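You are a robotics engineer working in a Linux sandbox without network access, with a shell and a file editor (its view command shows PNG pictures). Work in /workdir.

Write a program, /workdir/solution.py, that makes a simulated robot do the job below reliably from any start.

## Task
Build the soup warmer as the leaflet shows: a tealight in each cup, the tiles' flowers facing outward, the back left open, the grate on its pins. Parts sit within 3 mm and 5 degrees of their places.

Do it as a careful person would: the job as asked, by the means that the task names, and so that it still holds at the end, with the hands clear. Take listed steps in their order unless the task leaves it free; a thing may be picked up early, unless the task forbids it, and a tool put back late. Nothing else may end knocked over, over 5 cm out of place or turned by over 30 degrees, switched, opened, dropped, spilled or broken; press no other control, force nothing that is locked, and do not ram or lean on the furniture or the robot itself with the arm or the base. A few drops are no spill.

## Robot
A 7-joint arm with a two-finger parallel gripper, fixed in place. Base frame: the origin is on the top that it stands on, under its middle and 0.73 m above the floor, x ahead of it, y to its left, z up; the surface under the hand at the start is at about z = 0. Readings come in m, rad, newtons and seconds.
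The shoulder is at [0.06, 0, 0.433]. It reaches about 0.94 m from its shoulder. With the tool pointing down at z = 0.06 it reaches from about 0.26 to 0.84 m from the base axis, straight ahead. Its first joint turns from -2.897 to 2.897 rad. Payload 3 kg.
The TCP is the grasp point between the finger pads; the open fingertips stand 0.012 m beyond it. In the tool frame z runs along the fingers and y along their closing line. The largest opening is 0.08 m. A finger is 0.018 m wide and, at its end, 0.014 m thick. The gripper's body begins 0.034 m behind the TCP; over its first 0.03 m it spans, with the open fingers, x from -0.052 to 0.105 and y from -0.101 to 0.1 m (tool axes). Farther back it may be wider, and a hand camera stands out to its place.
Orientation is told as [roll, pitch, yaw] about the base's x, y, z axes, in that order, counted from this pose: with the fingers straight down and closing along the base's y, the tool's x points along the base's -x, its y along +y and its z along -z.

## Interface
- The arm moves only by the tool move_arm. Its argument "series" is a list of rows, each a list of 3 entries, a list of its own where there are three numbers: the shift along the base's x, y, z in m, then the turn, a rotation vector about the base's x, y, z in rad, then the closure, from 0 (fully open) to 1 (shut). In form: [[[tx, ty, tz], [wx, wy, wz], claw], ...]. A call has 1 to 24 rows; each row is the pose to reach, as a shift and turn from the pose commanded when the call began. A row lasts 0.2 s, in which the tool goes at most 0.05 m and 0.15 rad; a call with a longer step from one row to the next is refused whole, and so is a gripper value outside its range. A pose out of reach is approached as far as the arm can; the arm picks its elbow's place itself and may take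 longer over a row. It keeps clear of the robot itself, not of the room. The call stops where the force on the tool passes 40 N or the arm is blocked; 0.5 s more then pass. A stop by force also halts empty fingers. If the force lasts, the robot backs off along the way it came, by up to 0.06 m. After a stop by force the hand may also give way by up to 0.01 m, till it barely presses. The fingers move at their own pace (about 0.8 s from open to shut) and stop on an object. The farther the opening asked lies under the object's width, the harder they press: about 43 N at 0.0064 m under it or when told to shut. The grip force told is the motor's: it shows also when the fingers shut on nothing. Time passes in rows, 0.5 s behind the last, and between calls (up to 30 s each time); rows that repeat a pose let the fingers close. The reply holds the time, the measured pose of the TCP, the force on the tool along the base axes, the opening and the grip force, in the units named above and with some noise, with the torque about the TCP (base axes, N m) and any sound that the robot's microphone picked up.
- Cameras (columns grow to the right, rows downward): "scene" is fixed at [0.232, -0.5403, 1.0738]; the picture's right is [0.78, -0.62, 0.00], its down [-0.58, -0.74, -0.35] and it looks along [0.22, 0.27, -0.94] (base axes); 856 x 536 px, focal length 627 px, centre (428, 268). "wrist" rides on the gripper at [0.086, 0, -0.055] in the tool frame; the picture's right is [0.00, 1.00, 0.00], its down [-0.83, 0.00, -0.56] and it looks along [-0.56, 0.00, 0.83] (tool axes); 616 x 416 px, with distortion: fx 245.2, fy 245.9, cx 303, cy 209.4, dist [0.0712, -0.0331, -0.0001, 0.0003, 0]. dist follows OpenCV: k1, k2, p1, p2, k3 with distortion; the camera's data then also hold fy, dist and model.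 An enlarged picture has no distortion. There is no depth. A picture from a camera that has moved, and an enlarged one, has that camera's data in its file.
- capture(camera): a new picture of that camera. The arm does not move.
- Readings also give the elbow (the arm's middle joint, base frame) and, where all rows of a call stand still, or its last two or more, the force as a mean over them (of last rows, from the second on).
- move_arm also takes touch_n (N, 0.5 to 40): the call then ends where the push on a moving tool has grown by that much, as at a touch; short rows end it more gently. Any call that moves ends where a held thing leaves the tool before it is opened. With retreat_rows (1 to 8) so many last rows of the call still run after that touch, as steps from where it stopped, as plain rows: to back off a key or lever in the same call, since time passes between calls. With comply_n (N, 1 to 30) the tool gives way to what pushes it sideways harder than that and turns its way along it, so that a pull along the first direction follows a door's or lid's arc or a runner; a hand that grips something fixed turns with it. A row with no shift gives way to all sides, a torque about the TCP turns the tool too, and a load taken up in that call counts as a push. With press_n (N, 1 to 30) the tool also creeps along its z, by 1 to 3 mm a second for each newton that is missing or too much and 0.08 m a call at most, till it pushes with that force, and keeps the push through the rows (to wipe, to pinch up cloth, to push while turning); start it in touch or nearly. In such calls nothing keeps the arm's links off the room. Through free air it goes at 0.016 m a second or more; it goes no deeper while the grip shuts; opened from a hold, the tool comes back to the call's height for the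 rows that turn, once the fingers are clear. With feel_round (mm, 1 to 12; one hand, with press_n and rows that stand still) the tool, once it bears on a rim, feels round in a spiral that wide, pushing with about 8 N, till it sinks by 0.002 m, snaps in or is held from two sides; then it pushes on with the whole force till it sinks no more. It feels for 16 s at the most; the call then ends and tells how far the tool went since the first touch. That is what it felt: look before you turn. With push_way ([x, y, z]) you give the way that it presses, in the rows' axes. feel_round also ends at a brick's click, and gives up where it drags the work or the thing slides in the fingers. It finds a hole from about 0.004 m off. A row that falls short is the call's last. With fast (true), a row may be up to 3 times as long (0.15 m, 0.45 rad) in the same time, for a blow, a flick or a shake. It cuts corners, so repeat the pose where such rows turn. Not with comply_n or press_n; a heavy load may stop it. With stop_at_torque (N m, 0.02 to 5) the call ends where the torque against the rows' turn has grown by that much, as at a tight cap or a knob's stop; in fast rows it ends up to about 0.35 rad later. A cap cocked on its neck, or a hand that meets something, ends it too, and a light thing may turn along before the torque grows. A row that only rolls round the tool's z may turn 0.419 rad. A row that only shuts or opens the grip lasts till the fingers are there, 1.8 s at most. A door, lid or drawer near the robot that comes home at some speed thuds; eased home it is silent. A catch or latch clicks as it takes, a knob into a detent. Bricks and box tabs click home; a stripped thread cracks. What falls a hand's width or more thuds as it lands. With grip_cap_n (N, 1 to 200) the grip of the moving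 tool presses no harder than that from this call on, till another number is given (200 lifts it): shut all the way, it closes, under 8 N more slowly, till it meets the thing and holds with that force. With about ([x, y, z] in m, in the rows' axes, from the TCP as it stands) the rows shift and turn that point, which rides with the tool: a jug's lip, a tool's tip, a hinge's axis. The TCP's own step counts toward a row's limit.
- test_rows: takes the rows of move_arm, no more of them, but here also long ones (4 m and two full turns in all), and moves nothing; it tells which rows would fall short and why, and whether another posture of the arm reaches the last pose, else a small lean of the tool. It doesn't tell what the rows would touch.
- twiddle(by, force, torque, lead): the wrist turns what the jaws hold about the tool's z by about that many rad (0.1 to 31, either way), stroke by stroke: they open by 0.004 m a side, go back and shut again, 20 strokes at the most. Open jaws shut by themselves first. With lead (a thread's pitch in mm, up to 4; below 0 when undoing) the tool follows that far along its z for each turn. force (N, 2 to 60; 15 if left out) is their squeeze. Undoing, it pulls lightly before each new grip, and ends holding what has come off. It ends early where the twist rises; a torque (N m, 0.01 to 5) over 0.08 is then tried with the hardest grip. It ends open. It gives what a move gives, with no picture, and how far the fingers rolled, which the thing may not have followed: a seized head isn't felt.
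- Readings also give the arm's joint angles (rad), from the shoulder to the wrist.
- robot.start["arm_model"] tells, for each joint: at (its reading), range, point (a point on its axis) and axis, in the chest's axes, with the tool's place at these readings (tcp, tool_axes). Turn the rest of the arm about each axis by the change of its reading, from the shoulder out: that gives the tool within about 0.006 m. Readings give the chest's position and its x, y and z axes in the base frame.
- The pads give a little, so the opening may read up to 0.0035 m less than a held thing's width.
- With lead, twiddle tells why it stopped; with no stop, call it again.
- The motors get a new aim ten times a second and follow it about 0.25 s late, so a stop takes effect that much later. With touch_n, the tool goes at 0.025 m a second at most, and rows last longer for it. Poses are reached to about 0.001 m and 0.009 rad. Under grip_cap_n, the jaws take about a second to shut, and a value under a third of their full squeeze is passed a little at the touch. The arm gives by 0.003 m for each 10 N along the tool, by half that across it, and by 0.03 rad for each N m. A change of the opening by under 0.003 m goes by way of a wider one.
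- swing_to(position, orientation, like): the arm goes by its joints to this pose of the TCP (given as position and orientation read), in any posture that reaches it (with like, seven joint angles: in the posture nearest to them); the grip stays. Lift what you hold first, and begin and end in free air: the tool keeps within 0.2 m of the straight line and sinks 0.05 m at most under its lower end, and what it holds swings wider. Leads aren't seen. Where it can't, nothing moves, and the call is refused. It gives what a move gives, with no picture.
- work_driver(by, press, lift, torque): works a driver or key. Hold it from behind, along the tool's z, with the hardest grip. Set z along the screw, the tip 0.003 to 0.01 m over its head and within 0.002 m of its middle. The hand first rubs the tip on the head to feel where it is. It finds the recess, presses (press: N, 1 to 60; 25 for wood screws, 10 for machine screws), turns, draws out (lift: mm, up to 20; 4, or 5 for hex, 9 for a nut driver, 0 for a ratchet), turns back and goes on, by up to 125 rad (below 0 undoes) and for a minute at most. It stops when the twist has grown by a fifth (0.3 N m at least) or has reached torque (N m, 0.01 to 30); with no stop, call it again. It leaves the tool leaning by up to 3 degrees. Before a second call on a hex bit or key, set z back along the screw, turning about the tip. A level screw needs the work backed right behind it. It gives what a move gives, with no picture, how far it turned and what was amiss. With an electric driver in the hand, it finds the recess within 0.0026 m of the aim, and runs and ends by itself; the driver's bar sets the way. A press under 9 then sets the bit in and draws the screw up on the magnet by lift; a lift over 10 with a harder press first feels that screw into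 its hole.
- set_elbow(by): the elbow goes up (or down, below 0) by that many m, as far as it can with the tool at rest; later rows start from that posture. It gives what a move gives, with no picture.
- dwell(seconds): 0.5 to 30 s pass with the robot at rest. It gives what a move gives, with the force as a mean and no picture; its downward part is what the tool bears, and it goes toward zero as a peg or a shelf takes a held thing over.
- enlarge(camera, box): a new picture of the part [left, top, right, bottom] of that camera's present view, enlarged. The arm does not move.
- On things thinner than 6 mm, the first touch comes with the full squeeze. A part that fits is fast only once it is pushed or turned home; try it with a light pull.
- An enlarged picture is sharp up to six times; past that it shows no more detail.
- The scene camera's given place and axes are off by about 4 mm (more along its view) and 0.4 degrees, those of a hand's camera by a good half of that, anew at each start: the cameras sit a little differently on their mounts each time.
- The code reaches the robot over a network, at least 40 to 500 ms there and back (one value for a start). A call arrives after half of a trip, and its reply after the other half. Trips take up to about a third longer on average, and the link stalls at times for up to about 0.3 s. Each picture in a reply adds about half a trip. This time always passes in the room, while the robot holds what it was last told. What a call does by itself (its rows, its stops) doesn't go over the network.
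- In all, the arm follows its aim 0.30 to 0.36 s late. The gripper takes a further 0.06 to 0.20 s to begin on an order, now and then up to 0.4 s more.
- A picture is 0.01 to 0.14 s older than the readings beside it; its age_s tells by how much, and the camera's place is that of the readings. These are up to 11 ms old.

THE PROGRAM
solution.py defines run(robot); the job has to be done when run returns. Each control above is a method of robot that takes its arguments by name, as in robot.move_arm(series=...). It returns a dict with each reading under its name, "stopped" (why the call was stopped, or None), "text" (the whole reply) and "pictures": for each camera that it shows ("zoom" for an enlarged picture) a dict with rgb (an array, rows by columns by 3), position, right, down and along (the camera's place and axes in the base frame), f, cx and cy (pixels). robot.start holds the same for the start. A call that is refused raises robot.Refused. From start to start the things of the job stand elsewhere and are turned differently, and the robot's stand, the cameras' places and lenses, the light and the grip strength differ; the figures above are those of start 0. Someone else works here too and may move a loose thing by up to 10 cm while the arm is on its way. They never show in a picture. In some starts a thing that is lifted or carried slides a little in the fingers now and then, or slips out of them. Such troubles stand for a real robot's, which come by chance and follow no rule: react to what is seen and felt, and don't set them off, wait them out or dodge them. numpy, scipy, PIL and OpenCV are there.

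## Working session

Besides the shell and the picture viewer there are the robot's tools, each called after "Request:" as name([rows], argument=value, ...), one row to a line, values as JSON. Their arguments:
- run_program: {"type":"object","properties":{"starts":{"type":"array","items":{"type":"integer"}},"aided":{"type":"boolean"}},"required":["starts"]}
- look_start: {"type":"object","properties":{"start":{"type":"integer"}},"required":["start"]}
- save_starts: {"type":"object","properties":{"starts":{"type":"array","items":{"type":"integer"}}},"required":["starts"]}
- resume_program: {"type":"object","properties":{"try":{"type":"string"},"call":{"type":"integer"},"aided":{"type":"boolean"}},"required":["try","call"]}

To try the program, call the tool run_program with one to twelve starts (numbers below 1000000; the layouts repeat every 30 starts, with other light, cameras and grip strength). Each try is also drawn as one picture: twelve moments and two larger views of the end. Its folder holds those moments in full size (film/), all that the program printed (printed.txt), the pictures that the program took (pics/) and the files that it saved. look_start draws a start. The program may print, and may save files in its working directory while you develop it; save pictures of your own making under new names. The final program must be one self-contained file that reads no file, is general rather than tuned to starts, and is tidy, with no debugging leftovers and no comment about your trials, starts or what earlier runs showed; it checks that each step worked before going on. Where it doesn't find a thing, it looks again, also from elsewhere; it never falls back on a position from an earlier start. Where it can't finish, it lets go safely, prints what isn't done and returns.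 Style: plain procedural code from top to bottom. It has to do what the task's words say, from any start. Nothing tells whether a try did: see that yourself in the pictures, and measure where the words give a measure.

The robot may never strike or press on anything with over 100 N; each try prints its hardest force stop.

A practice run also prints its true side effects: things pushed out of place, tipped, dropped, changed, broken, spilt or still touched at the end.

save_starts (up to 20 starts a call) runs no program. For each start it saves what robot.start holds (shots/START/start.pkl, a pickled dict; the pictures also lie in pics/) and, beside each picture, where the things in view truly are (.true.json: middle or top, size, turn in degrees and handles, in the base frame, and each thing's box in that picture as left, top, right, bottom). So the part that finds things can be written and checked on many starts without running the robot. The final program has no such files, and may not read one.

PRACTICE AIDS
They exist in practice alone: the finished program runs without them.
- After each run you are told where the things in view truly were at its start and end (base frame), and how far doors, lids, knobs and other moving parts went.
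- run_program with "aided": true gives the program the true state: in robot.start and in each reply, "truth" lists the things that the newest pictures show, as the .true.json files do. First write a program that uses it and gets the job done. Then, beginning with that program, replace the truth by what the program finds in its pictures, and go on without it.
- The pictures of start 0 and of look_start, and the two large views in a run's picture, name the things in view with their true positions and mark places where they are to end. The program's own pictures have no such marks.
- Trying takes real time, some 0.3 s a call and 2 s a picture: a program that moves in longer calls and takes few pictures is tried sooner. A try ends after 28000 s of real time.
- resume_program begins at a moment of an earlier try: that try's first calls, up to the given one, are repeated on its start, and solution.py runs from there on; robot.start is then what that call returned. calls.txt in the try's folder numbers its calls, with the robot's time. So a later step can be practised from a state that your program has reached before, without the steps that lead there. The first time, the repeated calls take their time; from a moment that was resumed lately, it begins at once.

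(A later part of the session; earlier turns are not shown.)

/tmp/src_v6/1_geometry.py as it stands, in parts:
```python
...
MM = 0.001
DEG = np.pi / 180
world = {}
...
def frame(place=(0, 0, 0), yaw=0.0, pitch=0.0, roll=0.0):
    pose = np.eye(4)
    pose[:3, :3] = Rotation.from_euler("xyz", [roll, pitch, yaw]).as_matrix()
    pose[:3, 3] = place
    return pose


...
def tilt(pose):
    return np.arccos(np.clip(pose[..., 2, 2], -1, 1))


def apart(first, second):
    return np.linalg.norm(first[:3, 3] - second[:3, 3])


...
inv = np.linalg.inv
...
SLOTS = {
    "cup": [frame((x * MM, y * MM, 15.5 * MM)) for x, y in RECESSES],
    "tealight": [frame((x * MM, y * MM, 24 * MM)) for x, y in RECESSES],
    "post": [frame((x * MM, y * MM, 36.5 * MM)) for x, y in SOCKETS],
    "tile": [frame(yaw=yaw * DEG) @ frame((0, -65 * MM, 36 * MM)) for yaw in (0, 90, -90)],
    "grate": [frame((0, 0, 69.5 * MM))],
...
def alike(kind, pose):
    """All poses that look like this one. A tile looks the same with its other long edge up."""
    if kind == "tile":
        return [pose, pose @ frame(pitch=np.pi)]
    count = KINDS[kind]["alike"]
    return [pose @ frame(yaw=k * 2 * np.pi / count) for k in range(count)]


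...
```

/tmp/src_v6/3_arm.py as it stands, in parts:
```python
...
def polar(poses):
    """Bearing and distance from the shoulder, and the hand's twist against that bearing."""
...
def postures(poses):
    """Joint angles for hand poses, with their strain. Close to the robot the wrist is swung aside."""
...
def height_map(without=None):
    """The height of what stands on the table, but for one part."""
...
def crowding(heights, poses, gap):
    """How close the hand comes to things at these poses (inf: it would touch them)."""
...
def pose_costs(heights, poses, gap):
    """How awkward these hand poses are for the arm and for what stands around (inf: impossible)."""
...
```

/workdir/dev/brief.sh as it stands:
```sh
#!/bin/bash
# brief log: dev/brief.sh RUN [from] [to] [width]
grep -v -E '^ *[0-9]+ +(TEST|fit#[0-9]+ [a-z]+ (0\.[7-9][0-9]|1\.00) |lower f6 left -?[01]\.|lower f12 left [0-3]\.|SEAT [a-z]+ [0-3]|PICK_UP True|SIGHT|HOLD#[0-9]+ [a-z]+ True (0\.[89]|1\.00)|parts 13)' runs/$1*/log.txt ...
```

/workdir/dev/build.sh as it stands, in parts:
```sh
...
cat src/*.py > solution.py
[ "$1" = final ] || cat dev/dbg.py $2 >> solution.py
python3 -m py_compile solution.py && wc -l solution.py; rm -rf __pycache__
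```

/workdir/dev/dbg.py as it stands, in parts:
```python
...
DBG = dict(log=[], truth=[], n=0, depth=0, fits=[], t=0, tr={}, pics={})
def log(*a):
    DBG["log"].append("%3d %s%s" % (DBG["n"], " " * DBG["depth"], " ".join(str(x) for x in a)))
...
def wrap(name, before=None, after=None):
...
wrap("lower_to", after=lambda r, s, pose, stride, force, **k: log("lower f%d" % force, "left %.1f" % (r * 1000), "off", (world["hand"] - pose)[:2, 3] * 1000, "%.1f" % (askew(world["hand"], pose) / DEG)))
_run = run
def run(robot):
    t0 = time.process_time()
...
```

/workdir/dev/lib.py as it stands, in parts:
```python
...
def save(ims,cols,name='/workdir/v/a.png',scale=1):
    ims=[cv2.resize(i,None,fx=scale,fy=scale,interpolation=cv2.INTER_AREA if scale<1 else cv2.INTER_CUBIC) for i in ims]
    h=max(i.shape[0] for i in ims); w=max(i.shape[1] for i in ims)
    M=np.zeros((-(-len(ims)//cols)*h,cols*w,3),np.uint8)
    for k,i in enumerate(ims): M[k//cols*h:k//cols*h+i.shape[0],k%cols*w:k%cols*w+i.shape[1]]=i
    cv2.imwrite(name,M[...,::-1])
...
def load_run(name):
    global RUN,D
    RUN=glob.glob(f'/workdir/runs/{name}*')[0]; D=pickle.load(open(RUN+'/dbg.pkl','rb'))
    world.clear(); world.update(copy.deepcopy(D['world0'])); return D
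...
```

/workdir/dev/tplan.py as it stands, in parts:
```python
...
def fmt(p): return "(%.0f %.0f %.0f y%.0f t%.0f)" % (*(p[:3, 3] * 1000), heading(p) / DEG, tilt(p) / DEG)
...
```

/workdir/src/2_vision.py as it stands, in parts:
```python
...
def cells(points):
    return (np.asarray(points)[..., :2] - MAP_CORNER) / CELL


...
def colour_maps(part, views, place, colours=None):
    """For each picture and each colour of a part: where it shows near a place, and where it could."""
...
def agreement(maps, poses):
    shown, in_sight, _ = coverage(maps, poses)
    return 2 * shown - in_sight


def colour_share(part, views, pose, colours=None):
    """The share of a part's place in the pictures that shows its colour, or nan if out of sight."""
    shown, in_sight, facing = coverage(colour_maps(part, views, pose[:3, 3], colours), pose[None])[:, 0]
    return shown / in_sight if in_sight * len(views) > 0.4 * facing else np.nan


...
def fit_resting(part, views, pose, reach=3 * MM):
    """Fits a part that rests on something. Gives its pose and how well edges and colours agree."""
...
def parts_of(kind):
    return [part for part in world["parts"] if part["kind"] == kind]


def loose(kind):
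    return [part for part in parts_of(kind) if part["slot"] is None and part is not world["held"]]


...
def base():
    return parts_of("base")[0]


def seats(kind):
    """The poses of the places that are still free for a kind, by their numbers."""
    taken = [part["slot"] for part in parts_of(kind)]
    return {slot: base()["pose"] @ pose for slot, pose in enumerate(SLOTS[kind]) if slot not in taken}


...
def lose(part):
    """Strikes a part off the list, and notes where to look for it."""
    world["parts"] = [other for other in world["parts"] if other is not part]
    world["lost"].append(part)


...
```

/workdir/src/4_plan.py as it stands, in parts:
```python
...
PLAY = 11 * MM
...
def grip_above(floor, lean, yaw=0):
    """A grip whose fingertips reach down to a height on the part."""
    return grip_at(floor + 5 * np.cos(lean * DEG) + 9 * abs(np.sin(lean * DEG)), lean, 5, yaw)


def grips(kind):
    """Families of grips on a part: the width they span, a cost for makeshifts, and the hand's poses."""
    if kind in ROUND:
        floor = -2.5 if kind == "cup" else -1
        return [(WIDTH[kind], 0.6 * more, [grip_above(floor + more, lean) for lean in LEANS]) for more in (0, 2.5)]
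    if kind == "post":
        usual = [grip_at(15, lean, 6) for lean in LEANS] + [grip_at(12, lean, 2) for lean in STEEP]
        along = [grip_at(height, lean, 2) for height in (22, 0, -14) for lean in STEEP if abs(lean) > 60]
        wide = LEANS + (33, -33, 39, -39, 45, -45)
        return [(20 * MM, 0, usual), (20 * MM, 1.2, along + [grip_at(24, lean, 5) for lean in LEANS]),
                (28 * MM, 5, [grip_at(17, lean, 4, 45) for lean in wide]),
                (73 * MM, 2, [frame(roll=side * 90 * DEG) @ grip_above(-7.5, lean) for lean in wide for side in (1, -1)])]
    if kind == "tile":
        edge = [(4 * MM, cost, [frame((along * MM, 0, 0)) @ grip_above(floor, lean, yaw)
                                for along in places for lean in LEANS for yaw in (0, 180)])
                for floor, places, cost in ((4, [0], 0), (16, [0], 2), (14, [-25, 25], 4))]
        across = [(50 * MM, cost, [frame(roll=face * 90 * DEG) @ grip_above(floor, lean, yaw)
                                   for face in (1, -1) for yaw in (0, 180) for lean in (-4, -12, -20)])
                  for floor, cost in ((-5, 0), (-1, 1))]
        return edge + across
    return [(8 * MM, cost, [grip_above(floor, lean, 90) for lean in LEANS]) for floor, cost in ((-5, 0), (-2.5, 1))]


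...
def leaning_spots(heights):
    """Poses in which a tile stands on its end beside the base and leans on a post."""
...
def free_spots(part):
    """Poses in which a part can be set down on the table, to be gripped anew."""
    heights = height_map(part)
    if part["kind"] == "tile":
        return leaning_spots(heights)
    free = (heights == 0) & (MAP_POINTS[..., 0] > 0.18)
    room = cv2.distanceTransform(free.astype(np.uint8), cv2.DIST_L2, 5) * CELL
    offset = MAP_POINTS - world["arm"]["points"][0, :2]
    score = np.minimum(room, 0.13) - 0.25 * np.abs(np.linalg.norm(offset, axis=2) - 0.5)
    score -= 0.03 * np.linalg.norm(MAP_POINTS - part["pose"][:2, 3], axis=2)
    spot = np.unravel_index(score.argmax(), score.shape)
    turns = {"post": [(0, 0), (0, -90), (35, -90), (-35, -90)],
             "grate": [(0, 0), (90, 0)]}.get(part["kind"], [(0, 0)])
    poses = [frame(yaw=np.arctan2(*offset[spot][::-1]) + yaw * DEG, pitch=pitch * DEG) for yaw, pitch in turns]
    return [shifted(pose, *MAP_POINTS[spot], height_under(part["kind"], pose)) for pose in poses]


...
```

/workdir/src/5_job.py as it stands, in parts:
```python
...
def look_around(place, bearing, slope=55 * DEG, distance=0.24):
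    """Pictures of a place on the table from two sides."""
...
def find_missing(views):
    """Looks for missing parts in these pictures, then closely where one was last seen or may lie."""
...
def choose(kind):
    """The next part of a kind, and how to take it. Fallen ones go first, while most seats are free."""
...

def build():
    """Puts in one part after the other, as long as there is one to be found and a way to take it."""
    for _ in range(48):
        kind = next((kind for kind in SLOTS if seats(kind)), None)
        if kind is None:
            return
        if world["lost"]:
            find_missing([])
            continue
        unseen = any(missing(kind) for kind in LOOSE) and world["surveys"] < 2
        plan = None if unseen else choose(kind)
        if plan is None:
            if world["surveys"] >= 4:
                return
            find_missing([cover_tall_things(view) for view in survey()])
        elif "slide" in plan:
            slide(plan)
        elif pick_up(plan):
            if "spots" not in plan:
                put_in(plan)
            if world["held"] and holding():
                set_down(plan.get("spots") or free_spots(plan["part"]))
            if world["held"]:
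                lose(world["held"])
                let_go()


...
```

```bash
cd /workdir; cat > dev/t16.py <<'E'
exec(open('/workdir/dev/tplan.py').read().split("if __name__")[0])
for run in sys.argv[1:]:
    load_run(run)
    S=[s for s in D['states'] if s[0]=='choose' and s[2]=='tile'][0]
    world['parts']=copy.deepcopy(S[4]); world['hand']=S[3]
    part=loose('tile')[0]; H=height_map(part); print(run,fmt(base()['pose']))
    for spot in free_spots(part)[::2]:
        o=[]
        for fam in grips('tile'):
            hands=(np.array(alike('tile',spot))[None]@np.array(fam[2])[:,None]).reshape(-1,4,4); hands=hands[(tilt(hands)<1.6)&(hands[:,2,0]<0)]
            c=crowding(H,hands,fam[0]+PLAY); j,s=postures(hands); p=pose_costs(H,hands,fam[0]+PLAY)
            o.append('%d: c%.1f s%.1f p%.1f'%(len(hands),c.min(),s.min(),p.min()))
        print(fmt(spot),' | '.join(o))
    im=cv2.applyColorMap(np.clip(H*2500,0,255).astype(np.uint8),cv2.COLORMAP_JET)[...,::-1].copy()
    c=cells(base()['pose'][:3,3]).astype(int); save([im[c[1]-200:c[1]+200,c[0]-250:c[0]+200][::-1]],1,scale=1.5)
E
python3 dev/t16.py 016_start107 016_start74 016_start66
```

```text
016_start107 (380 301 11 y0 t0)
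(312 218 59 y0 t90) 10: cinf s0.0 pinf | 10: cinf s0.0 pinf | 20: cinf s0.0 pinf | 10: c0.1 s0.0 pinf | 10: c0.0 s0.0 pinf
(448 218 59 y0 t90) 10: cinf s0.0 pinf | 10: c0.8 s0.0 p3.3 | 20: c0.1 s0.0 p2.7 | 10: c0.0 s0.0 p2.2 | 10: c0.0 s0.0 pinf
(463 233 59 y90 t90) 10: cinf s0.0 pinf | 10: c0.1 s0.0 pinf | 20: c0.1 s0.0 pinf | 10: c0.0 s0.0 p2.2 | 10: c0.0 s0.0 p2.2
(463 369 59 y90 t90) 10: cinf s0.0 pinf | 10: cinf s0.0 pinf | 20: cinf s0.0 pinf | 10: c0.0 s0.0 p2.2 | 10: c0.1 s0.0 p2.4
(448 384 59 y-180 t90) 10: cinf s0.0 pinf | 10: c0.1 s0.0 p2.7 | 20: c0.1 s0.0 p2.7 | 10: cinf s0.0 pinf | 10: cinf s0.0 pinf
(312 384 59 y-180 t90) 10: cinf s0.0 pinf | 10: cinf s0.0 pinf | 20: cinf s0.0 pinf | 10: cinf s0.0 pinf | 10: cinf s0.0 pinf
(297 369 59 y-90 t90) 10: cinf s0.0 pinf | 10: cinf s0.0 pinf | 20: cinf s0.0 pinf | 10: cinf s0.0 pinf | 10: cinf s0.0 pinf
(297 233 59 y-90 t90) 10: cinf s0.0 pinf | 10: c0.1 s0.0 p2.9 | 20: c0.1 s0.0 p3.0 | 10: cinf s0.0 pinf | 10: cinf s0.0 pinf
016_start74 (415 -166 11 y131 t0)
(522 -163 59 y131 t90) 10: cinf s0.0 pinf | 10: c0.8 s0.0 p3.3 | 20: c0.1 s0.0 p2.7 | 10: c0.0 s0.0 p2.2 | 10: c0.0 s0.0 p2.2
(433 -61 59 y131 t90) 10: cinf s0.0 pinf | 10: c0.8 s0.0 p5.6 | 20: c0.1 s0.0 p11.5 | 10: c0.8 s0.0 pinf | 10: cinf s0.0 pinf
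(411 -59 59 y-139 t90) 10: cinf s0.0 pinf | 10: cinf s0.0 pinf | 20: cinf s0.0 pinf | 10: c0.0 s0.0 p4.4 | 10: c0.0 s0.0 p4.3
(309 -149 59 y-139 t90) 10: cinf s0.0 pinf | 10: cinf s0.0 pinf | 20: cinf s0.0 pinf | 10: cinf s0.0 pinf | 10: cinf s0.0 pinf
(308 -170 59 y-49 t90) 10: cinf s0.0 pinf | 10: cinf s0.0 pinf | 20: c0.1 s0.0 pinf | 10: cinf s0.0 pinf | 10: cinf s0.0 pinf
(397 -272 59 y-49 t90) 10: cinf s0.0 pinf | 10: c0.8 s0.0 p3.3 | 20: c0.1 s0.0 p2.7 | 10: cinf s0.0 pinf | 10: cinf s0.0 pinf
(418 -274 59 y41 t90) 10: cinf s0.0 pinf | 10: cinf s0.0 pinf | 20: cinf s0.0 pinf | 10: c0.0 s0.0 p2.2 | 10: c0.0 s0.0 p2.2
(521 -184 59 y41 t90) 10: cinf s0.0 pinf | 10: c0.8 s0.0 pinf | 20: c0.1 s0.0 pinf | 10: c0.0 s0.0 p2.2 | 10: c0.0 s0.0 p2.2
016_start66 (551 -127 11 y-45 t0)
(444 -138 59 y-45 t90) 10: cinf s0.0 pinf | 10: c0.8 s0.0 p6.4 | 20: c0.1 s0.0 p5.6 | 10: c0.0 s0.0 pinf | 10: c0.0 s0.0 pinf
(541 -234 59 y-45 t90) 10: cinf sinf pinf | 10: c0.8 sinf pinf | 20: c0.1 sinf pinf | 10: c0.0 s0.0 p2.2 | 10: c0.0 s0.0 p2.2
(562 -234 59 y45 t90) 10: cinf s0.0 pinf | 10: c0.1 s0.0 pinf | 20: c0.1 s0.0 pinf | 10: c0.0 s0.6 p2.7 | 10: c0.0 s1.2 p3.4
(658 -138 59 y45 t90) 10: cinf s0.2 pinf | 10: cinf s0.6 pinf | 20: cinf s0.1 pinf | 10: c0.1 sinf pinf | 10: c0.1 sinf pinf
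(658 -116 59 y135 t90) 10: cinf s2.6 pinf | 10: c0.8 s2.6 pinf | 20: c0.1 s2.3 pinf | 10: cinf s0.0 pinf | 10: cinf s0.1 pinf
(561 -21 59 y135 t90) 10: cinf s0.0 pinf | 10: cinf s0.0 pinf | 20: cinf s0.0 pinf | 10: cinf s0.0 pinf | 10: cinf s0.0 pinf
(540 -21 59 y-135 t90) 10: cinf s0.0 pinf | 10: cinf s0.0 pinf | 20: cinf s0.0 pinf | 10: cinf s0.0 pinf | 10: cinf s0.0 pinf
(444 -117 59 y-135 t90) 10: cinf s0.0 pinf | 10: c0.8 s0.0 p3.4 | 20: c0.1 s0.0 p2.8 | 10: c0.0 s0.0 pinf | 10: c0.0 s0.0 pinf
```

View /workdir/v/a.png

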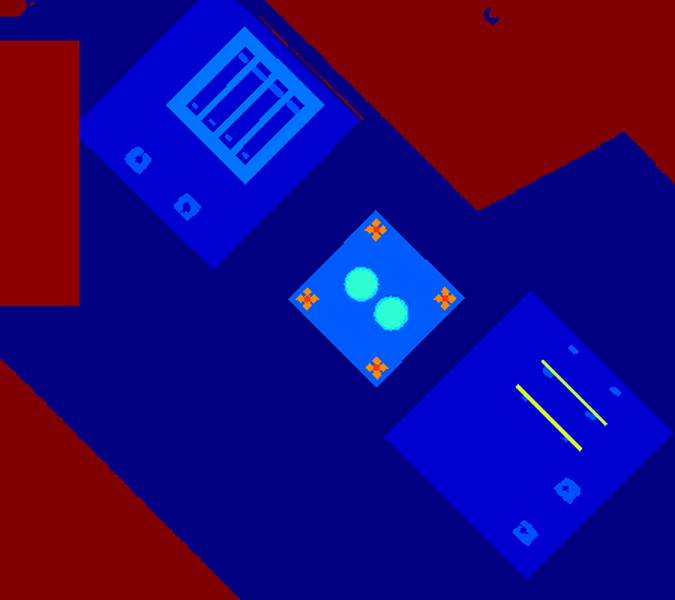

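```bash
cd /workdir; python3 - <<'E'
def sub(f,a,b):
    s=open(f).read(); assert s.count(a)==1,(f,a,s.count(a)); open(f,'w').write(s.replace(a,b))
sub('src/4_plan.py','''    if part["kind"] == "tile":
        return leaning_spots(heights)
    free =''','''    if part["kind"] == "tile" and abs(part["pose"][2, 1]) > 0.7:
        return leaning_spots(heights)
    free =''')
sub('src/4_plan.py','''             "grate": [(0, 0), (90, 0)]}''','''             "tile": [(yaw, 0) for yaw in range(0, 360, 60)],
             "grate": [(0, 0), (90, 0)]}''')
sub('src/4_plan.py','''        return edge + across
''','''        corner = [frame((side * 40 * MM, 0, 0)) @ grip_above(8, side * lean * np.cos(yaw * DEG), yaw)
                  for side in (1, -1) for yaw in (0, 180) for lean in (40, 50, 60)]
        return edge + across + [(4 * MM, 2, corner)]
''')
sub('src/4_plan.py','''    if kind == "tile":
        # Lengthwise''','''    if kind == "tile" and half < 22 * MM:
        # Lengthwise''')
E
cat > dev/t15.py <<'E'
exec(open('/workdir/dev/tplan.py').read().split("if __name__")[0])
for run in sys.argv[1:]:
    load_run(run)
    S=[s for s in D['states'] if s[0]=='choose' and s[2]=='tile']
    for S,flip in ((S[0],90),(S[-1],-90)):
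        world['parts']=copy.deepcopy(S[4]); world['hand']=S[3]
        part=loose('tile')[0]; part['kind']='cup'; spot=free_spots(part)[0]; part['kind']='tile'
        part['pose']=frame((*spot[:2,3],0.002),yaw=1.0,roll=flip*DEG); t0=time.time(); o=[]
        for _ in range(5):
            p=choose('tile')
            if p is None or p['part'] is not part: o.append('NONE'); break
            o.append('%.1f t%.0f/%.0f %s'%(p['cost'],tilt(part['pose']@p['grip'])/DEG,tilt(p['place'])/DEG,'SLIDE'*('slide' in p)))
            part['pose']=p['place']@inv(p['grip'])
            if 'spots' not in p and 'slide' not in p or min(map(tilt,alike('tile',part['pose'])))<.1: break
        print(run,o,'%.0fs'%(time.time()-t0),flush=True)
E
for r in "016_start107 016_start76" "016_start60 016_start64" "016_start78 016_start66" "016_start74 017_start62"; do python3 dev/t15.py $r & done; wait; nproc
```

```text
016_start60 ['11.3 t20/60 ', '5.8 t64/26 '] 52s
016_start74 ['37.3 t4/76 ', '6.7 t41/50 '] 98s
016_start107 ['35.5 t20/60 ', '6.6 t51/40 '] 104s
016_start60 ['11.8 t20/60 ', '6.2 t64/26 '] 52s
016_start78 ['13.7 t20/60 ', '6.9 t51/40 '] 113s
016_start74 ['39.5 t4/76 ', '7.5 t51/40 '] 92s
016_start107 ['35.6 t20/60 ', '6.7 t51/40 '] 97s
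016_start64 ['13.8 t20/60 ', '6.9 t51/40 '] 107s
016_start78 ['14.4 t20/60 ', '6.9 t51/40 '] 123s
017_start62 ['11.6 t20/60 ', '6.1 t64/26 '] 55s
016_start76 ['11.5 t20/60 ', '5.8 t64/26 '] 45s
016_start76 ['11.6 t20/60 ', '5.8 t64/26 '] 46s
016_start66 ['35.6 t20/60 ', '6.7 t51/40 '] 88s
016_start64 ['14.7 t20/60 ', '6.9 t51/40 '] 113s
017_start62 ['13.8 t20/60 ', '8.5 t64/26 '] 97s
016_start66 ['35.8 t20/60 ', '6.7 t51/40 '] 34s
2
```

```bash
cd /workdir; python3 - <<'E'
def sub(f,a,b):
    s=open(f).read(); assert s.count(a)==1,(f,a,s.count(a)); open(f,'w').write(s.replace(a,b))
sub('src/5_job.py','''def build():
''','''def inspect():
    """Looks the warmer over from two sides. A tile that faces inward, or a part that is gone, is lost."""
    views = look_around(base()["pose"][:3, 3], polar(base()["pose"])[0], 58 * DEG, 0.28)
    for part in parts_of("tealight") + parts_of("post") + parts_of("tile") if len(views) > 1 else ():
        poses = np.array([part["pose"], part["pose"] @ frame(yaw=np.pi)])
        as_built, reversed_ = agreement(colour_maps(part, views, part["pose"][:3, 3]), poses)
        if part["kind"] == "tile" and reversed_ > as_built or fit_resting(part, views, part["pose"])[1] < 0.7:
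            lose(part)


def build():
''')
sub('src/5_job.py','''    for _ in range(48):
        kind = next((kind for kind in SLOTS if seats(kind)), None)
        if kind is None:
            return
        if world["lost"]:
            find_missing([])
            continue
''','''    inspected = False
    for _ in range(48):
        kind = next((kind for kind in SLOTS if seats(kind)), None)
        if kind is None:
            return
        if kind == "grate" and not inspected:
            inspect()
        inspected = kind == "grate"
        if world["lost"]:
            find_missing([])
            continue
''')
sub('dev/dbg.py','''_run = run
''','''def _insp0(): DBG["quiet"] = True; DBG["la"] = None
def _insp(r, s):
    V = DBG["views"]; o = []
    for part in world["parts"]:
        if part["slot"] is not None:
            pose, merit = fit_resting(part, V, part["pose"]); c = colour_share(part, V, part["pose"])
            a = agreement(colour_maps(part, V, part["pose"][:3, 3]), np.array([part["pose"], part["pose"] @ frame(yaw=np.pi)])) * 1e3
            o.append("%s %.2f c%.2f d%.1f" % (part["kind"][:2], merit, c, apart(pose, part["pose"]) * 1000) + (" %.1f/%.1f" % tuple(a) if part["kind"] == "tile" else ""))
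    DBG["quiet"] = False
    log("INSPECT", [v["n"] for v in V], " | ".join(o))
wrap("inspect", _insp0, _insp)
wrap("look_around", after=lambda r, s, *a: DBG.update(views=r))
_run = run
''')
E
(echo 'DROPS = dict(tile=2, grate=1); SKIP = ("cup","tealight")'; cat dev/drop.py) > /tmp/x.py; dev/build.sh debug /tmp/x.py
```

```text
1817 solution.py
```

Request:
run_program(starts=[123,125,129,134], aided=true)

```text
start 123: the program ran to its end; ended at 862 s after 326 calls; force stops 0; side effects: none; picture: runs/019_start123/film.png
truly, at the start (base frame, m): warmer base middle [0.41, 0.014, 0.011], turned -45.0 degrees; candle cup middle [0.4, -0.172, 0.013], turned -57.0 degrees; tealight middle [0.475, -0.143, 0.016], turned -8.0 degrees; candle cup middle [0.432, -0.252, 0.009], turned 112.0 degrees; tealight middle [0.584, -0.23, 0.016], turned -173.0 degrees; grooved post middle [0.587, -0.336, 0.045], turned 27.0 degrees; grooved post middle [0.73, -0.261, 0.037], turned -156.0 degrees; grooved post middle [0.255, 0.078, 0.045], turned 152.0 degrees; grooved post middle [0.315, -0.106, 0.037], turned 97.0 degrees; flowered tile middle [0.641, -0.144, 0.033], turned -45.0 degrees; flowered tile middle [0.673, -0.111, 0.033], turned -45.0 degrees; flowered tile middle [0.706, -0.079, 0.033], turned -45.0 degrees; pot grate middle [0.282, 0.23, 0.021], turned -45.0 degrees; leaflet middle [0.461, 0.348, 0.133], turned -45.0 degrees; parts board middle [0.243, 0.206, 0.011], turned -45.0 degrees; parts board middle [0.615, -0.169, 0.011], turned -45.0 degrees
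truly, at the end (base frame, m): warmer base middle [0.41, 0.014, 0.011], turned -45.0 degrees; candle cup middle [0.4, -0.172, 0.013], turned -57.0 degrees; tealight middle [0.475, -0.143, 0.016], turned -8.0 degrees; candle cup middle [0.432, -0.252, 0.009], turned 112.0 degrees; tealight middle [0.584, -0.23, 0.016], turned -173.0 degrees; grooved post middle [0.41, 0.106, 0.048], turned 44.0 degrees; grooved post middle [0.502, 0.014, 0.048], turned -135.0 degrees; grooved post middle [0.318, 0.014, 0.048], turned 45.0 degrees; grooved post middle [0.41, -0.077, 0.048], turned 135.0 degrees; flowered tile middle [0.363, 0.06, 0.047], turned -135.0 degrees; flowered tile middle [0.364, -0.032, 0.047], turned -45.0 degrees; flowered tile middle [0.456, -0.032, 0.047], turned 45.0 degrees; pot grate middle [0.341, 0.195, 0.021], turned -46.0 degrees; leaflet middle [0.461, 0.348, 0.133], turned -45.0 degrees
Not done: 1 of 1 grates are not in place.

start 125: the program ran to its end; ended at 1046 s after 366 calls; force stops 0; side effects: none; picture: runs/019_start125/film.png
truly, at the start (base frame, m): warmer base middle [0.445, -0.092, 0.011], turned -45.0 degrees; candle cup middle [0.469, -0.249, 0.013], turned 65.0 degrees; tealight middle [0.583, -0.232, 0.016], turned -46.0 degrees; candle cup middle [0.496, -0.44, 0.009], turned -50.0 degrees; tealight middle [0.662, -0.337, 0.016], turned -120.0 degrees; grooved post middle [0.612, -0.383, 0.045], turned 83.0 degrees; grooved post middle [0.437, -0.335, 0.037], turned -97.0 degrees; grooved post middle [0.208, 0.187, 0.045], turned -73.0 degrees; grooved post middle [0.303, -0.08, 0.037], turned 4.0 degrees; flowered tile middle [0.682, -0.254, 0.033], turned -46.0 degrees; flowered tile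 middle [0.715, -0.222, 0.033], turned -46.0 degrees; flowered tile middle [0.748, -0.19, 0.033], turned -46.0 degrees; pot grate middle [0.301, 0.138, 0.021], turned -45.0 degrees; leaflet middle [0.496, 0.242, 0.133], turned -45.0 degrees; parts board middle [0.262, 0.113, 0.011], turned -45.0 degrees
truly, at the end (base frame, m): warmer base middle [0.445, -0.092, 0.011], turned -45.0 degrees; candle cup middle [0.469, -0.248, 0.013], turned 66.0 degrees; tealight middle [0.584, -0.231, 0.016], turned -46.0 degrees; candle cup middle [0.496, -0.44, 0.009], turned -50.0 degrees; tealight middle [0.663, -0.336, 0.016], turned -120.0 degrees; grooved post middle [0.446, -0.184, 0.048], turned 46.0 degrees; grooved post middle [0.537, -0.092, 0.048], turned -45.0 degrees; grooved post middle [0.446, 0.0, 0.048], turned -45.0 degrees; grooved post middle [0.354, -0.091, 0.048], turned -45.0 degrees; flowered tile middle [0.454, -0.198, 0.059], turned 135.0 degrees; flowered tile middle [0.399, -0.138, 0.047], turned -45.0 degrees; flowered tile middle [0.492, -0.137, 0.047], turned 45.0 degrees; pot grate middle [0.301, 0.138, 0.021], turned -45.0 degrees; leaflet middle [0.496, 0.242, 0.133], turned -45.0 degrees
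Not done: 1 of 3 tiles are not in place.
Not done: 1 of 1 grates are not in place.

start 129: the program ran to its end; ended at 1733 s after 411 calls; force stops 0; side effects: none; picture: runs/019_start129/film.png
truly, at the start (base frame, m): warmer base middle [0.445, -0.021, 0.011], turned -45.0 degrees; candle cup middle [0.35, -0.263, 0.009], turned 66.0 degrees; tealight middle [0.576, -0.159, 0.016], turned -45.0 degrees; candle cup middle [0.524, -0.329, 0.009], turned -114.0 degrees; tealight middle [0.593, -0.247, 0.016], turned 82.0 degrees; grooved post middle [0.434, -0.223, 0.037], turned -17.0 degrees; grooved post middle [0.81, -0.043, 0.037], turned 99.0 degrees; grooved post middle [0.245, -0.075, 0.037], turned 124.0 degrees; grooved post middle [0.27, 0.068, 0.045], turned -124.0 degrees; flowered tile middle [0.676, -0.179, 0.033], turned -45.0 degrees; flowered tile middle [0.709, -0.147, 0.033], turned -45.0 degrees; flowered tile middle [0.741, -0.114, 0.033], turned -45.0 degrees; pot grate middle [0.3, 0.209, 0.021], turned -45.0 degrees; leaflet middle [0.489, 0.317, 0.133], turned -45.0 degrees; parts board middle [0.262, 0.184, 0.011], turned -45.0 degrees
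truly, at the end (base frame, m): warmer base middle [0.445, -0.021, 0.011], turned -45.0 degrees; candle cup middle [0.35, -0.263, 0.009], turned 66.0 degrees; tealight middle [0.582, -0.176, 0.016], turned -41.0 degrees; candle cup middle [0.524, -0.329, 0.009], turned -114.0 degrees; tealight middle [0.604, -0.261, 0.016], turned 86.0 degrees; grooved post middle [0.417, -0.085, 0.032], turned 45.0 degrees; grooved post middle [0.535, -0.019, 0.048], turned 135.0 degrees; grooved post middle [0.445, 0.071, 0.048], turned 135.0 degrees; grooved post middle [0.355, -0.019, 0.048], turned -135.0 degrees; flowered tile middle [0.549, -0.027, 0.058], turned 137.0 degrees; flowered tile middle [0.713, -0.156, 0.033], turned -41.0 degrees; flowered tile middle [0.342, -0.028, 0.057], turned -136.0 degrees; pot grate middle [0.3, 0.209, 0.021], turned -45.0 degrees; leaflet middle [0.489, 0.317, 0.133], turned -45.0 degrees; parts board middle [0.262, 0.184, 0.011], turned -45.0 degrees
Not done: 3 of 3 tiles are not in place.
Not done: 1 of 1 grates are not in place.

start 134: the program ran to its end; ended at 553 s after 209 calls; force stops 0; side effects: none; picture: runs/019_start134/film.png
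truly, at the start (base frame, m): warmer base middle [0.414, -0.166, 0.011], turned 131.0 degrees; candle cup middle [0.635, -0.365, 0.017], turned 130.0 degrees; tealight middle [0.633, -0.27, 0.016], turned -32.0 degrees; candle cup middle [0.701, -0.447, 0.017], turned -46.0 degrees; tealight middle [0.755, -0.339, 0.016], turned -146.0 degrees; grooved post middle [0.881, -0.172, 0.037], turned -120.0 degrees; grooved post middle [0.784, -0.046, 0.037], turned -49.0 degrees; grooved post middle [0.349, 0.011, 0.045], turned -176.0 degrees; grooved post middle [0.318, -0.024, 0.045], turned -48.0 degrees; flowered tile middle [0.735, -0.267, 0.033], turned -32.0 degrees; flowered tile middle [0.759, -0.228, 0.033], turned -32.0 degrees; flowered tile middle [0.783, -0.189, 0.033], turned -32.0 degrees; pot grate middle [0.371, 0.139, 0.021], turned -45.0 degrees; parts board middle [0.333, 0.114, 0.011], turned -45.0 degrees; leaflet middle [0.567, 0.242, 0.133], turned -45.0 degrees
truly, at the end (base frame, m): warmer base middle [0.414, -0.166, 0.011], turned 132.0 degrees; candle cup middle [0.636, -0.363, 0.017], turned 130.0 degrees; tealight middle [0.634, -0.268, 0.016], turned -32.0 degrees; candle cup middle [0.702, -0.445, 0.017], turned -46.0 degrees; tealight middle [0.756, -0.337, 0.016], turned -146.0 degrees; grooved post middle [0.419, -0.074, 0.048], turned 132.0 degrees; grooved post middle [0.506, -0.172, 0.048], turned -48.0 degrees; grooved post middle [0.409, -0.258, 0.048], turned 131.0 degrees; grooved post middle [0.322, -0.161, 0.048], turned -47.0 degrees; flowered tile middle [0.371, -0.117, 0.047], turned -139.0 degrees; flowered tile middle [0.458, -0.215, 0.047], turned 42.0 degrees; flowered tile middle [0.463, -0.124, 0.047],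 turned 131.0 degrees; pot grate middle [0.414, -0.166, 0.081], turned -48.0 degrees; parts board middle [0.333, 0.114, 0.011], turned -45.0 degrees; parts board middle [0.717, -0.295, 0.011], turned -32.0 degrees
```

```bash
cd /workdir; for r in 123 125; do echo == $r; dev/brief.sh 019_start$r 0 999 175 | awk '/CHOOSE tile/{f=1} f' | grep -v "LOOK_AROUND\|lower f3\|touch_n': 3\|SURVEY" | head -64; done
```

```text
== 123
194 CHOOSE tile cost 0.2 part (640.7 -143.5 34.4 y-45.0 t0.1) hand (640.7 -143.4 50.4 y-45.0 t0.1) -> (456.2 -31.5 63.0 y45.0 t0.0) 
203 MOVE {} z151.5 F [-0.3, 0.6, -0.1] gap 0.0096 mean force: [0.49, -0.39, 0.15] / heard: thud
204 DROPPED tile 0.58 (584.3 -97.7 151.5 y5.0 t0.2)
204 LOSE tile (584.4 -97.7 135.9 y5.0 t0.2)
209 DISCOVER tile [207, 209] ['(554.6 -80.1 33.3 y5.2 t0.3)E(-0.4 -0.1 0.3 y0 t0)'] doubts []
209 CHOOSE tile cost 0.2 part (673.3 -111.2 33.1 y-44.9 t0.2) hand (673.3 -111.3 49.1 y-44.9 t0.2) -> (456.2 -31.5 63.0 y45.0 t0.0) 
213 fit#73 tile 0.56 [0.87 -0.13 0.13 | -0.6 -1.1 -0.1] E(3.5 -3.6 11.1 y0 t0)
217 MOVE {} z142.8 F [-0.3, -0.1, -0.4] gap 0.0 stopped: the held thing left the tool
217 POSTURE [-0.16 0.67 -0.02 1.91 0.02 0.56 0.59] [-0.08 0.22 -0. 2.71 -0. 0.21 -0.87]
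219 LOSE tile (456.7 -30.3 139.8 y44.9 t0.1)
224 DISCOVER tile [222, 224] ['(675.4 -112.9 33.1 y-45.5 t0.1)E(1.4 0.1 0.1 y-1 t0)'] doubts []
224 CHOOSE tile cost 0.2 part (706.0 -78.9 33.1 y-44.8 t0.3) hand (706.0 -79.0 49.1 y-44.8 t0.3) -> (456.2 -31.5 63.0 y45.0 t0.0) 
238 MOVE {'touch_n': 12} z63.7 F [0.0, -0.5, 1.7] gap 0.004 stopped in row 13: touch
238 lower f12 left 5.0 off [-0.12 0.23] 0.3
240 CHOOSE tile cost 2.7 part (675.4 -112.9 33.1 y-45.5 t0.1) hand (676.5 -113.9 50.7 y-45.5 t12.1) -> (365.1 -32.8 64.6 y-45.0 t12.0) 
254 MOVE {'touch_n': 12} z64.6 F [0.2, -0.9, 0.2] gap 0.0039 stopped in row 13: touch
254 lower f12 left 4.7 off [-0.05 -0.27] 0.1
256 CHOOSE tile cost 4.7 part (554.6 -80.1 33.3 y5.2 t0.3) hand (553.8 -80.1 50.2 y-174.8 t6.2) -> (364.5 60.4 63.8 y45.1 t6.0) 
270 MOVE {'touch_n': 12} z63.8 F [-1.8, 0.5, 2.2] gap 0.0038 stopped in row 13: touch
270 lower f12 left 4.4 off [-0.6 -0.34] 0.6
276 INSPECT [274, 276] po 1.75 c0.80 d1.0 | po 1.69 c0.75 d0.6 | po 1.55 c0.77 d0.8 | ti 1.67 c0.77 d0.5 2.5/-4.4 | po 1.57 c0.76 d1.0 | ti 1.72 c0.72 d1.0 1.7/-2.7 | ti 1.67 
276 CHOOSE grate cost 0.4 part (283.1 230.4 20.0 y134.9 t0.2) hand (283.6 230.9 27.9 y44.9 t6.2) -> (410.7 14.7 88.3 y45.0 t6.0) 
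286 MOVE {} z379.3 F [0.2, -0.4, 1.0] gap 0.0128 mean force: [0.04, -0.01, -0.2] / heard: thud
287 DROPPED grate 0.27 (345.5 245.5 379.3 y44.6 t5.8)
287 LOSE grate (344.9 244.8 371.7 y134.6 t0.5)
295 DISCOVER grate [291, 295] ['(341.2 195.0 20.1 y134.3 t0.1)E(0.2 0.0 -0.9 y0 t0)'] doubts []
295 CHOOSE grate None
311 CHOOSE grate None
325 CHOOSE grate None
326 END cpu 279 t 862
== 125
 98 CHOOSE tile cost 0.2 part (682.0 -253.4 35.2 y-45.8 t0.1) hand (682.0 -253.4 51.2 y-45.8 t0.1) -> (491.4 -137.6 63.0 y45.0 t0.0) 
110 DROPPED tile 0.41 (591.3 -206.1 149.5 y-10.8 t0.3)
110 LOSE tile (590.8 -206.0 134.2 y-10.8 t0.3)
115 DISCOVER tile [113, 115] ['(612.4 -187.1 16.3 y-125.7 t92.3)E(0.4 0.9 0.3 y-106 t94)'] doubts []
115 CHOOSE tile cost 90.2 part (612.4 -187.1 16.3 y-125.7 t92.3) hand (615.8 -181.2 40.7 y-120.0 t10.0) -> (540.6 -154.1 40.7 y-120.0 t10.0) SLIDE
121 MOVE {'press_n': 5, 'push_way': [0, 0, -1]} z22.9 F [2.3, -0.1, 2.5] gap 0.0 mean force: [2.66, -0.7, 3.38]
122 LOSE tile (537.8 -161.0 15.9 y-134.2 t93.7)
127 DISCOVER tile [125, 127] ['(569.4 -174.2 10.8 y-136.1 t92.9)E(-0.6 0.8 0.8 y-114 t93)'] doubts []
127 CHOOSE tile cost 2.1 part (569.4 -174.2 10.8 y-136.1 t92.9) hand (569.4 -174.2 32.7 y150.0 t0.0) -> (591.1 -161.7 32.7 y150.0 t0.0) SLIDE
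133 MOVE {'press_n': 5, 'push_way': [0, 0, -1]} z24.1 F [-1.5, -1.3, 4.7] gap 0.0 mean force: [-2.2, -0.87, 5.39]
134 LOSE tile (591.1 -162.5 9.9 y-134.7 t92.8)
138 DISCOVER tile [136, 138] ['(588.3 -164.1 10.6 y-16.0 t91.0)E(0.3 -0.1 0.6 y6 t90)'] doubts []
138 CHOOSE tile cost 40.1 part (588.3 -164.1 10.6 y-16.0 t91.0) hand (588.3 -164.1 25.1 y120.0 t0.0) -> (600.8 -160.8 25.1 y120.0 t0.0) SLIDE
145 MOVE {'press_n': 5, 'push_way': [0, 0, -1]} z24.6 F [-1.8, -1.5, 6.0] gap 0.0 mean force: [-1.66, -0.98, 4.78]
146 LOSE tile (600.7 -160.6 10.2 y82.8 t90.0)
150 DISCOVER tile [148, 150] ['(601.0 -161.1 10.7 y-9.1 t91.1)E(0.0 -0.1 0.7 y13 t90)'] doubts []
150 CHOOSE tile cost 12.2 part (601.0 -161.1 10.7 y-9.1 t91.1) hand (598.8 -160.5 24.1 y-21.9 t19.8) -> (425.8 -207.4 63.7 y-135.0 t60.0) SPOT
157 SET_DOWN
162 MOVE {'touch_n': 4} z63.3 F [0.5, 1.1, 1.7] gap 0.0489 stopped in row 19: touch
162 lower f4 left 14.9 off [-0.28 -0.69] 0.2
163 CHOOSE tile cost 5.8 part (434.5 -199.1 59.0 y-45.0 t89.8) hand (456.6 -220.4 61.9 y-45.0 t64.6) -> (489.2 -139.8 77.7 y45.0 t26.0) 
166 fit#67 tile 0.24 [-1.04 1.59 -0.00 | 0.0 0.1 1.4] E(-39.6 10.1 -33.0 y99 t90)
166 LOSE tile (434.5 -199.1 59.0 y-45.0 t89.8)
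166 PICK_UP False gap 29.7
170 DISCOVER tile [168, 170] ['(437.1 -196.2 58.5 y-44.6 t89.5)E(0.1 -0.2 0.5 y90 t90)'] doubts [[0.47, -0.2]]
170 CHOOSE tile cost 5.7 part (437.1 -196.2 58.5 y-44.6 t89.5) hand (459.5 -217.2 61.8 y-44.6 t64.3) -> (489.2 -139.8 77.7 y45.0 t26.0) 
174 fit#73 tile 0.69 [-0.20 0.81 -0.63 | -3.7 1.8 0.8] E(8.0 1.3 0.5 y113 t90)
176 fit#75 tile 0.02 [0.20 -0.73 0.15 | 0.0 0.0 -2.4] E(-38.9 1.7 -32.3 y81 t90)
176 fit#76 tile 0.09 [0.05 1.88 -0.55 | 1.0 -0.1 -0.4] E(-41.3 16.1 -15.3 y85 t90)
177 MOVE {'touch_n': 6} z132.6 F [0.3, 0.5, 2.2] gap 0.0147 stopped in row 6: touch
177 lower f6 left 71.4 off [ 0.73 -0.3 ] 0.4
178 LOSE tile (436.2 -195.9 58.5 y-45.4 t90.5)
178 PICK_UP False gap 14.7
182 DISCOVER tile [180, 182] [] doubts [[0.47, -0.2], [0.45, -0.19], [0.51, -0.18], [0.49, -0.18]]
186 fit#86 tile 0.55 [0.41 1.93 -2.75 | 0.3 -0.0 0.7] E(0.4 0.7 0.2 y1 t5)
186 fit#87 tile 0.67 [-0.21 -0.58 0.35 | -0.5 0.0 0.0] E(-0.2 0.1 6.1 y0 t5)
190 fit#89 tile 0.65 [-0.18 0.05 -0.40 | -0.0 0.1 -0.2] E(0.1 0.9 -0.4 y0 t0)
190 fit#90 tile 0.67 [-0.55 0.47 -0.68 | 0.0 0.1 -0.4] E(0.2 0.9 -0.2 y0 t0)
190 fit#91 tile 0.67 [-0.25 0.73 -1.66 | 0.0 0.1 -0.9] E(0.1 0.8 0.0 y0 t0)
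212 fit#100 tile 0.57 [-0.10 1.29 0.85 | 0.4 0.0 0.0] E(1.5 1.9 0.4 y0 t5)
220 DISCOVER tile [218, 220] [] doubts [[0.47, -0.2], [0.51, -0.19], [0.45, -0.19], [0.49, -0.18]]
224 DISCOVER tile [222, 224] [] doubts [[0.47, -0.2], [0.45, -0.19], [0.52, -0.18], [0.5, -0.18]]
224 CHOOSE tile cost 0.2 part (748.2 -189.1 33.1 y-45.8 t0.1) hand (748.2 -189.1 49.1 y-45.8 t0.1) -> (491.4 -137.6 63.0 y45.0 t0.0) 
238 MOVE {'touch_n': 12} z62.5 F [-0.3, 0.1, 0.3] gap 0.0037 stopped in row 13: touch
238 lower f12 left 4.6 off [-0.09 -0.06] 0.5
240 CHOOSE tile cost 0.1 part (716.3 -220.2 33.3 y-45.8 t174.9) hand (717.9 -219.7 50.1 y-45.8 t7.9) -> (400.2 -137.9 63.9 y-45.0 t6.0) 
242 fit#128 tile 0.66 [2.16 -0.09 0.04 | 0.0 -0.0 0.7] E(5.3 -2.0 0.0 y0 t5)
245 lower f6 left -2.2 off [1.36 0.28] 0.1
251 MOVE {'touch_n': 6} z155.4 F [0.0, -1.0, 0.2] gap 0.0036 stopped in row 4: touch
251 lower f6 left 26.5 off [-0.49 0.14] 0.2
251 INSERT False gap 3.6
255 MOVE {'touch_n': 6} z155.0 F [-0.9, -1.0, -0.8] gap 0.0036 stopped in row 4: touch
255 lower f6 left 25.2 off [ 0.11 -0.03] 0.5
255 INSERT False gap 3.6
259 MOVE {'touch_n': 6} z155.3 F [0.0, -1.0, 0.2] gap 0.0036 stopped in row 3: touch
259 lower f6 left 24.9 off [-0.4 0.38] 0.3
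259 INSERT False gap 3.6
263 MOVE {'touch_n': 6} z154.9 F [-0.2, -0.3, -0.1] gap 0.0036 stopped in row 4: touch
263 lower f6 left 24.3 off [ 0.8 -0.19] 0.1
263 INSERT False gap 3.6
267 MOVE {'touch_n': 6} z155.4 F [0.0, -0.4, -0.4] gap 0.0036 stopped in row 4: touch
267 lower f6 left 24.6 off [-0.45 -0.69] 0.1
267 INSERT False gap 3.6
271 MOVE {'touch_n': 6} z155.0 F [-0.9, -0.4, -0.5] gap 0.0036 stopped in row 4: touch
```

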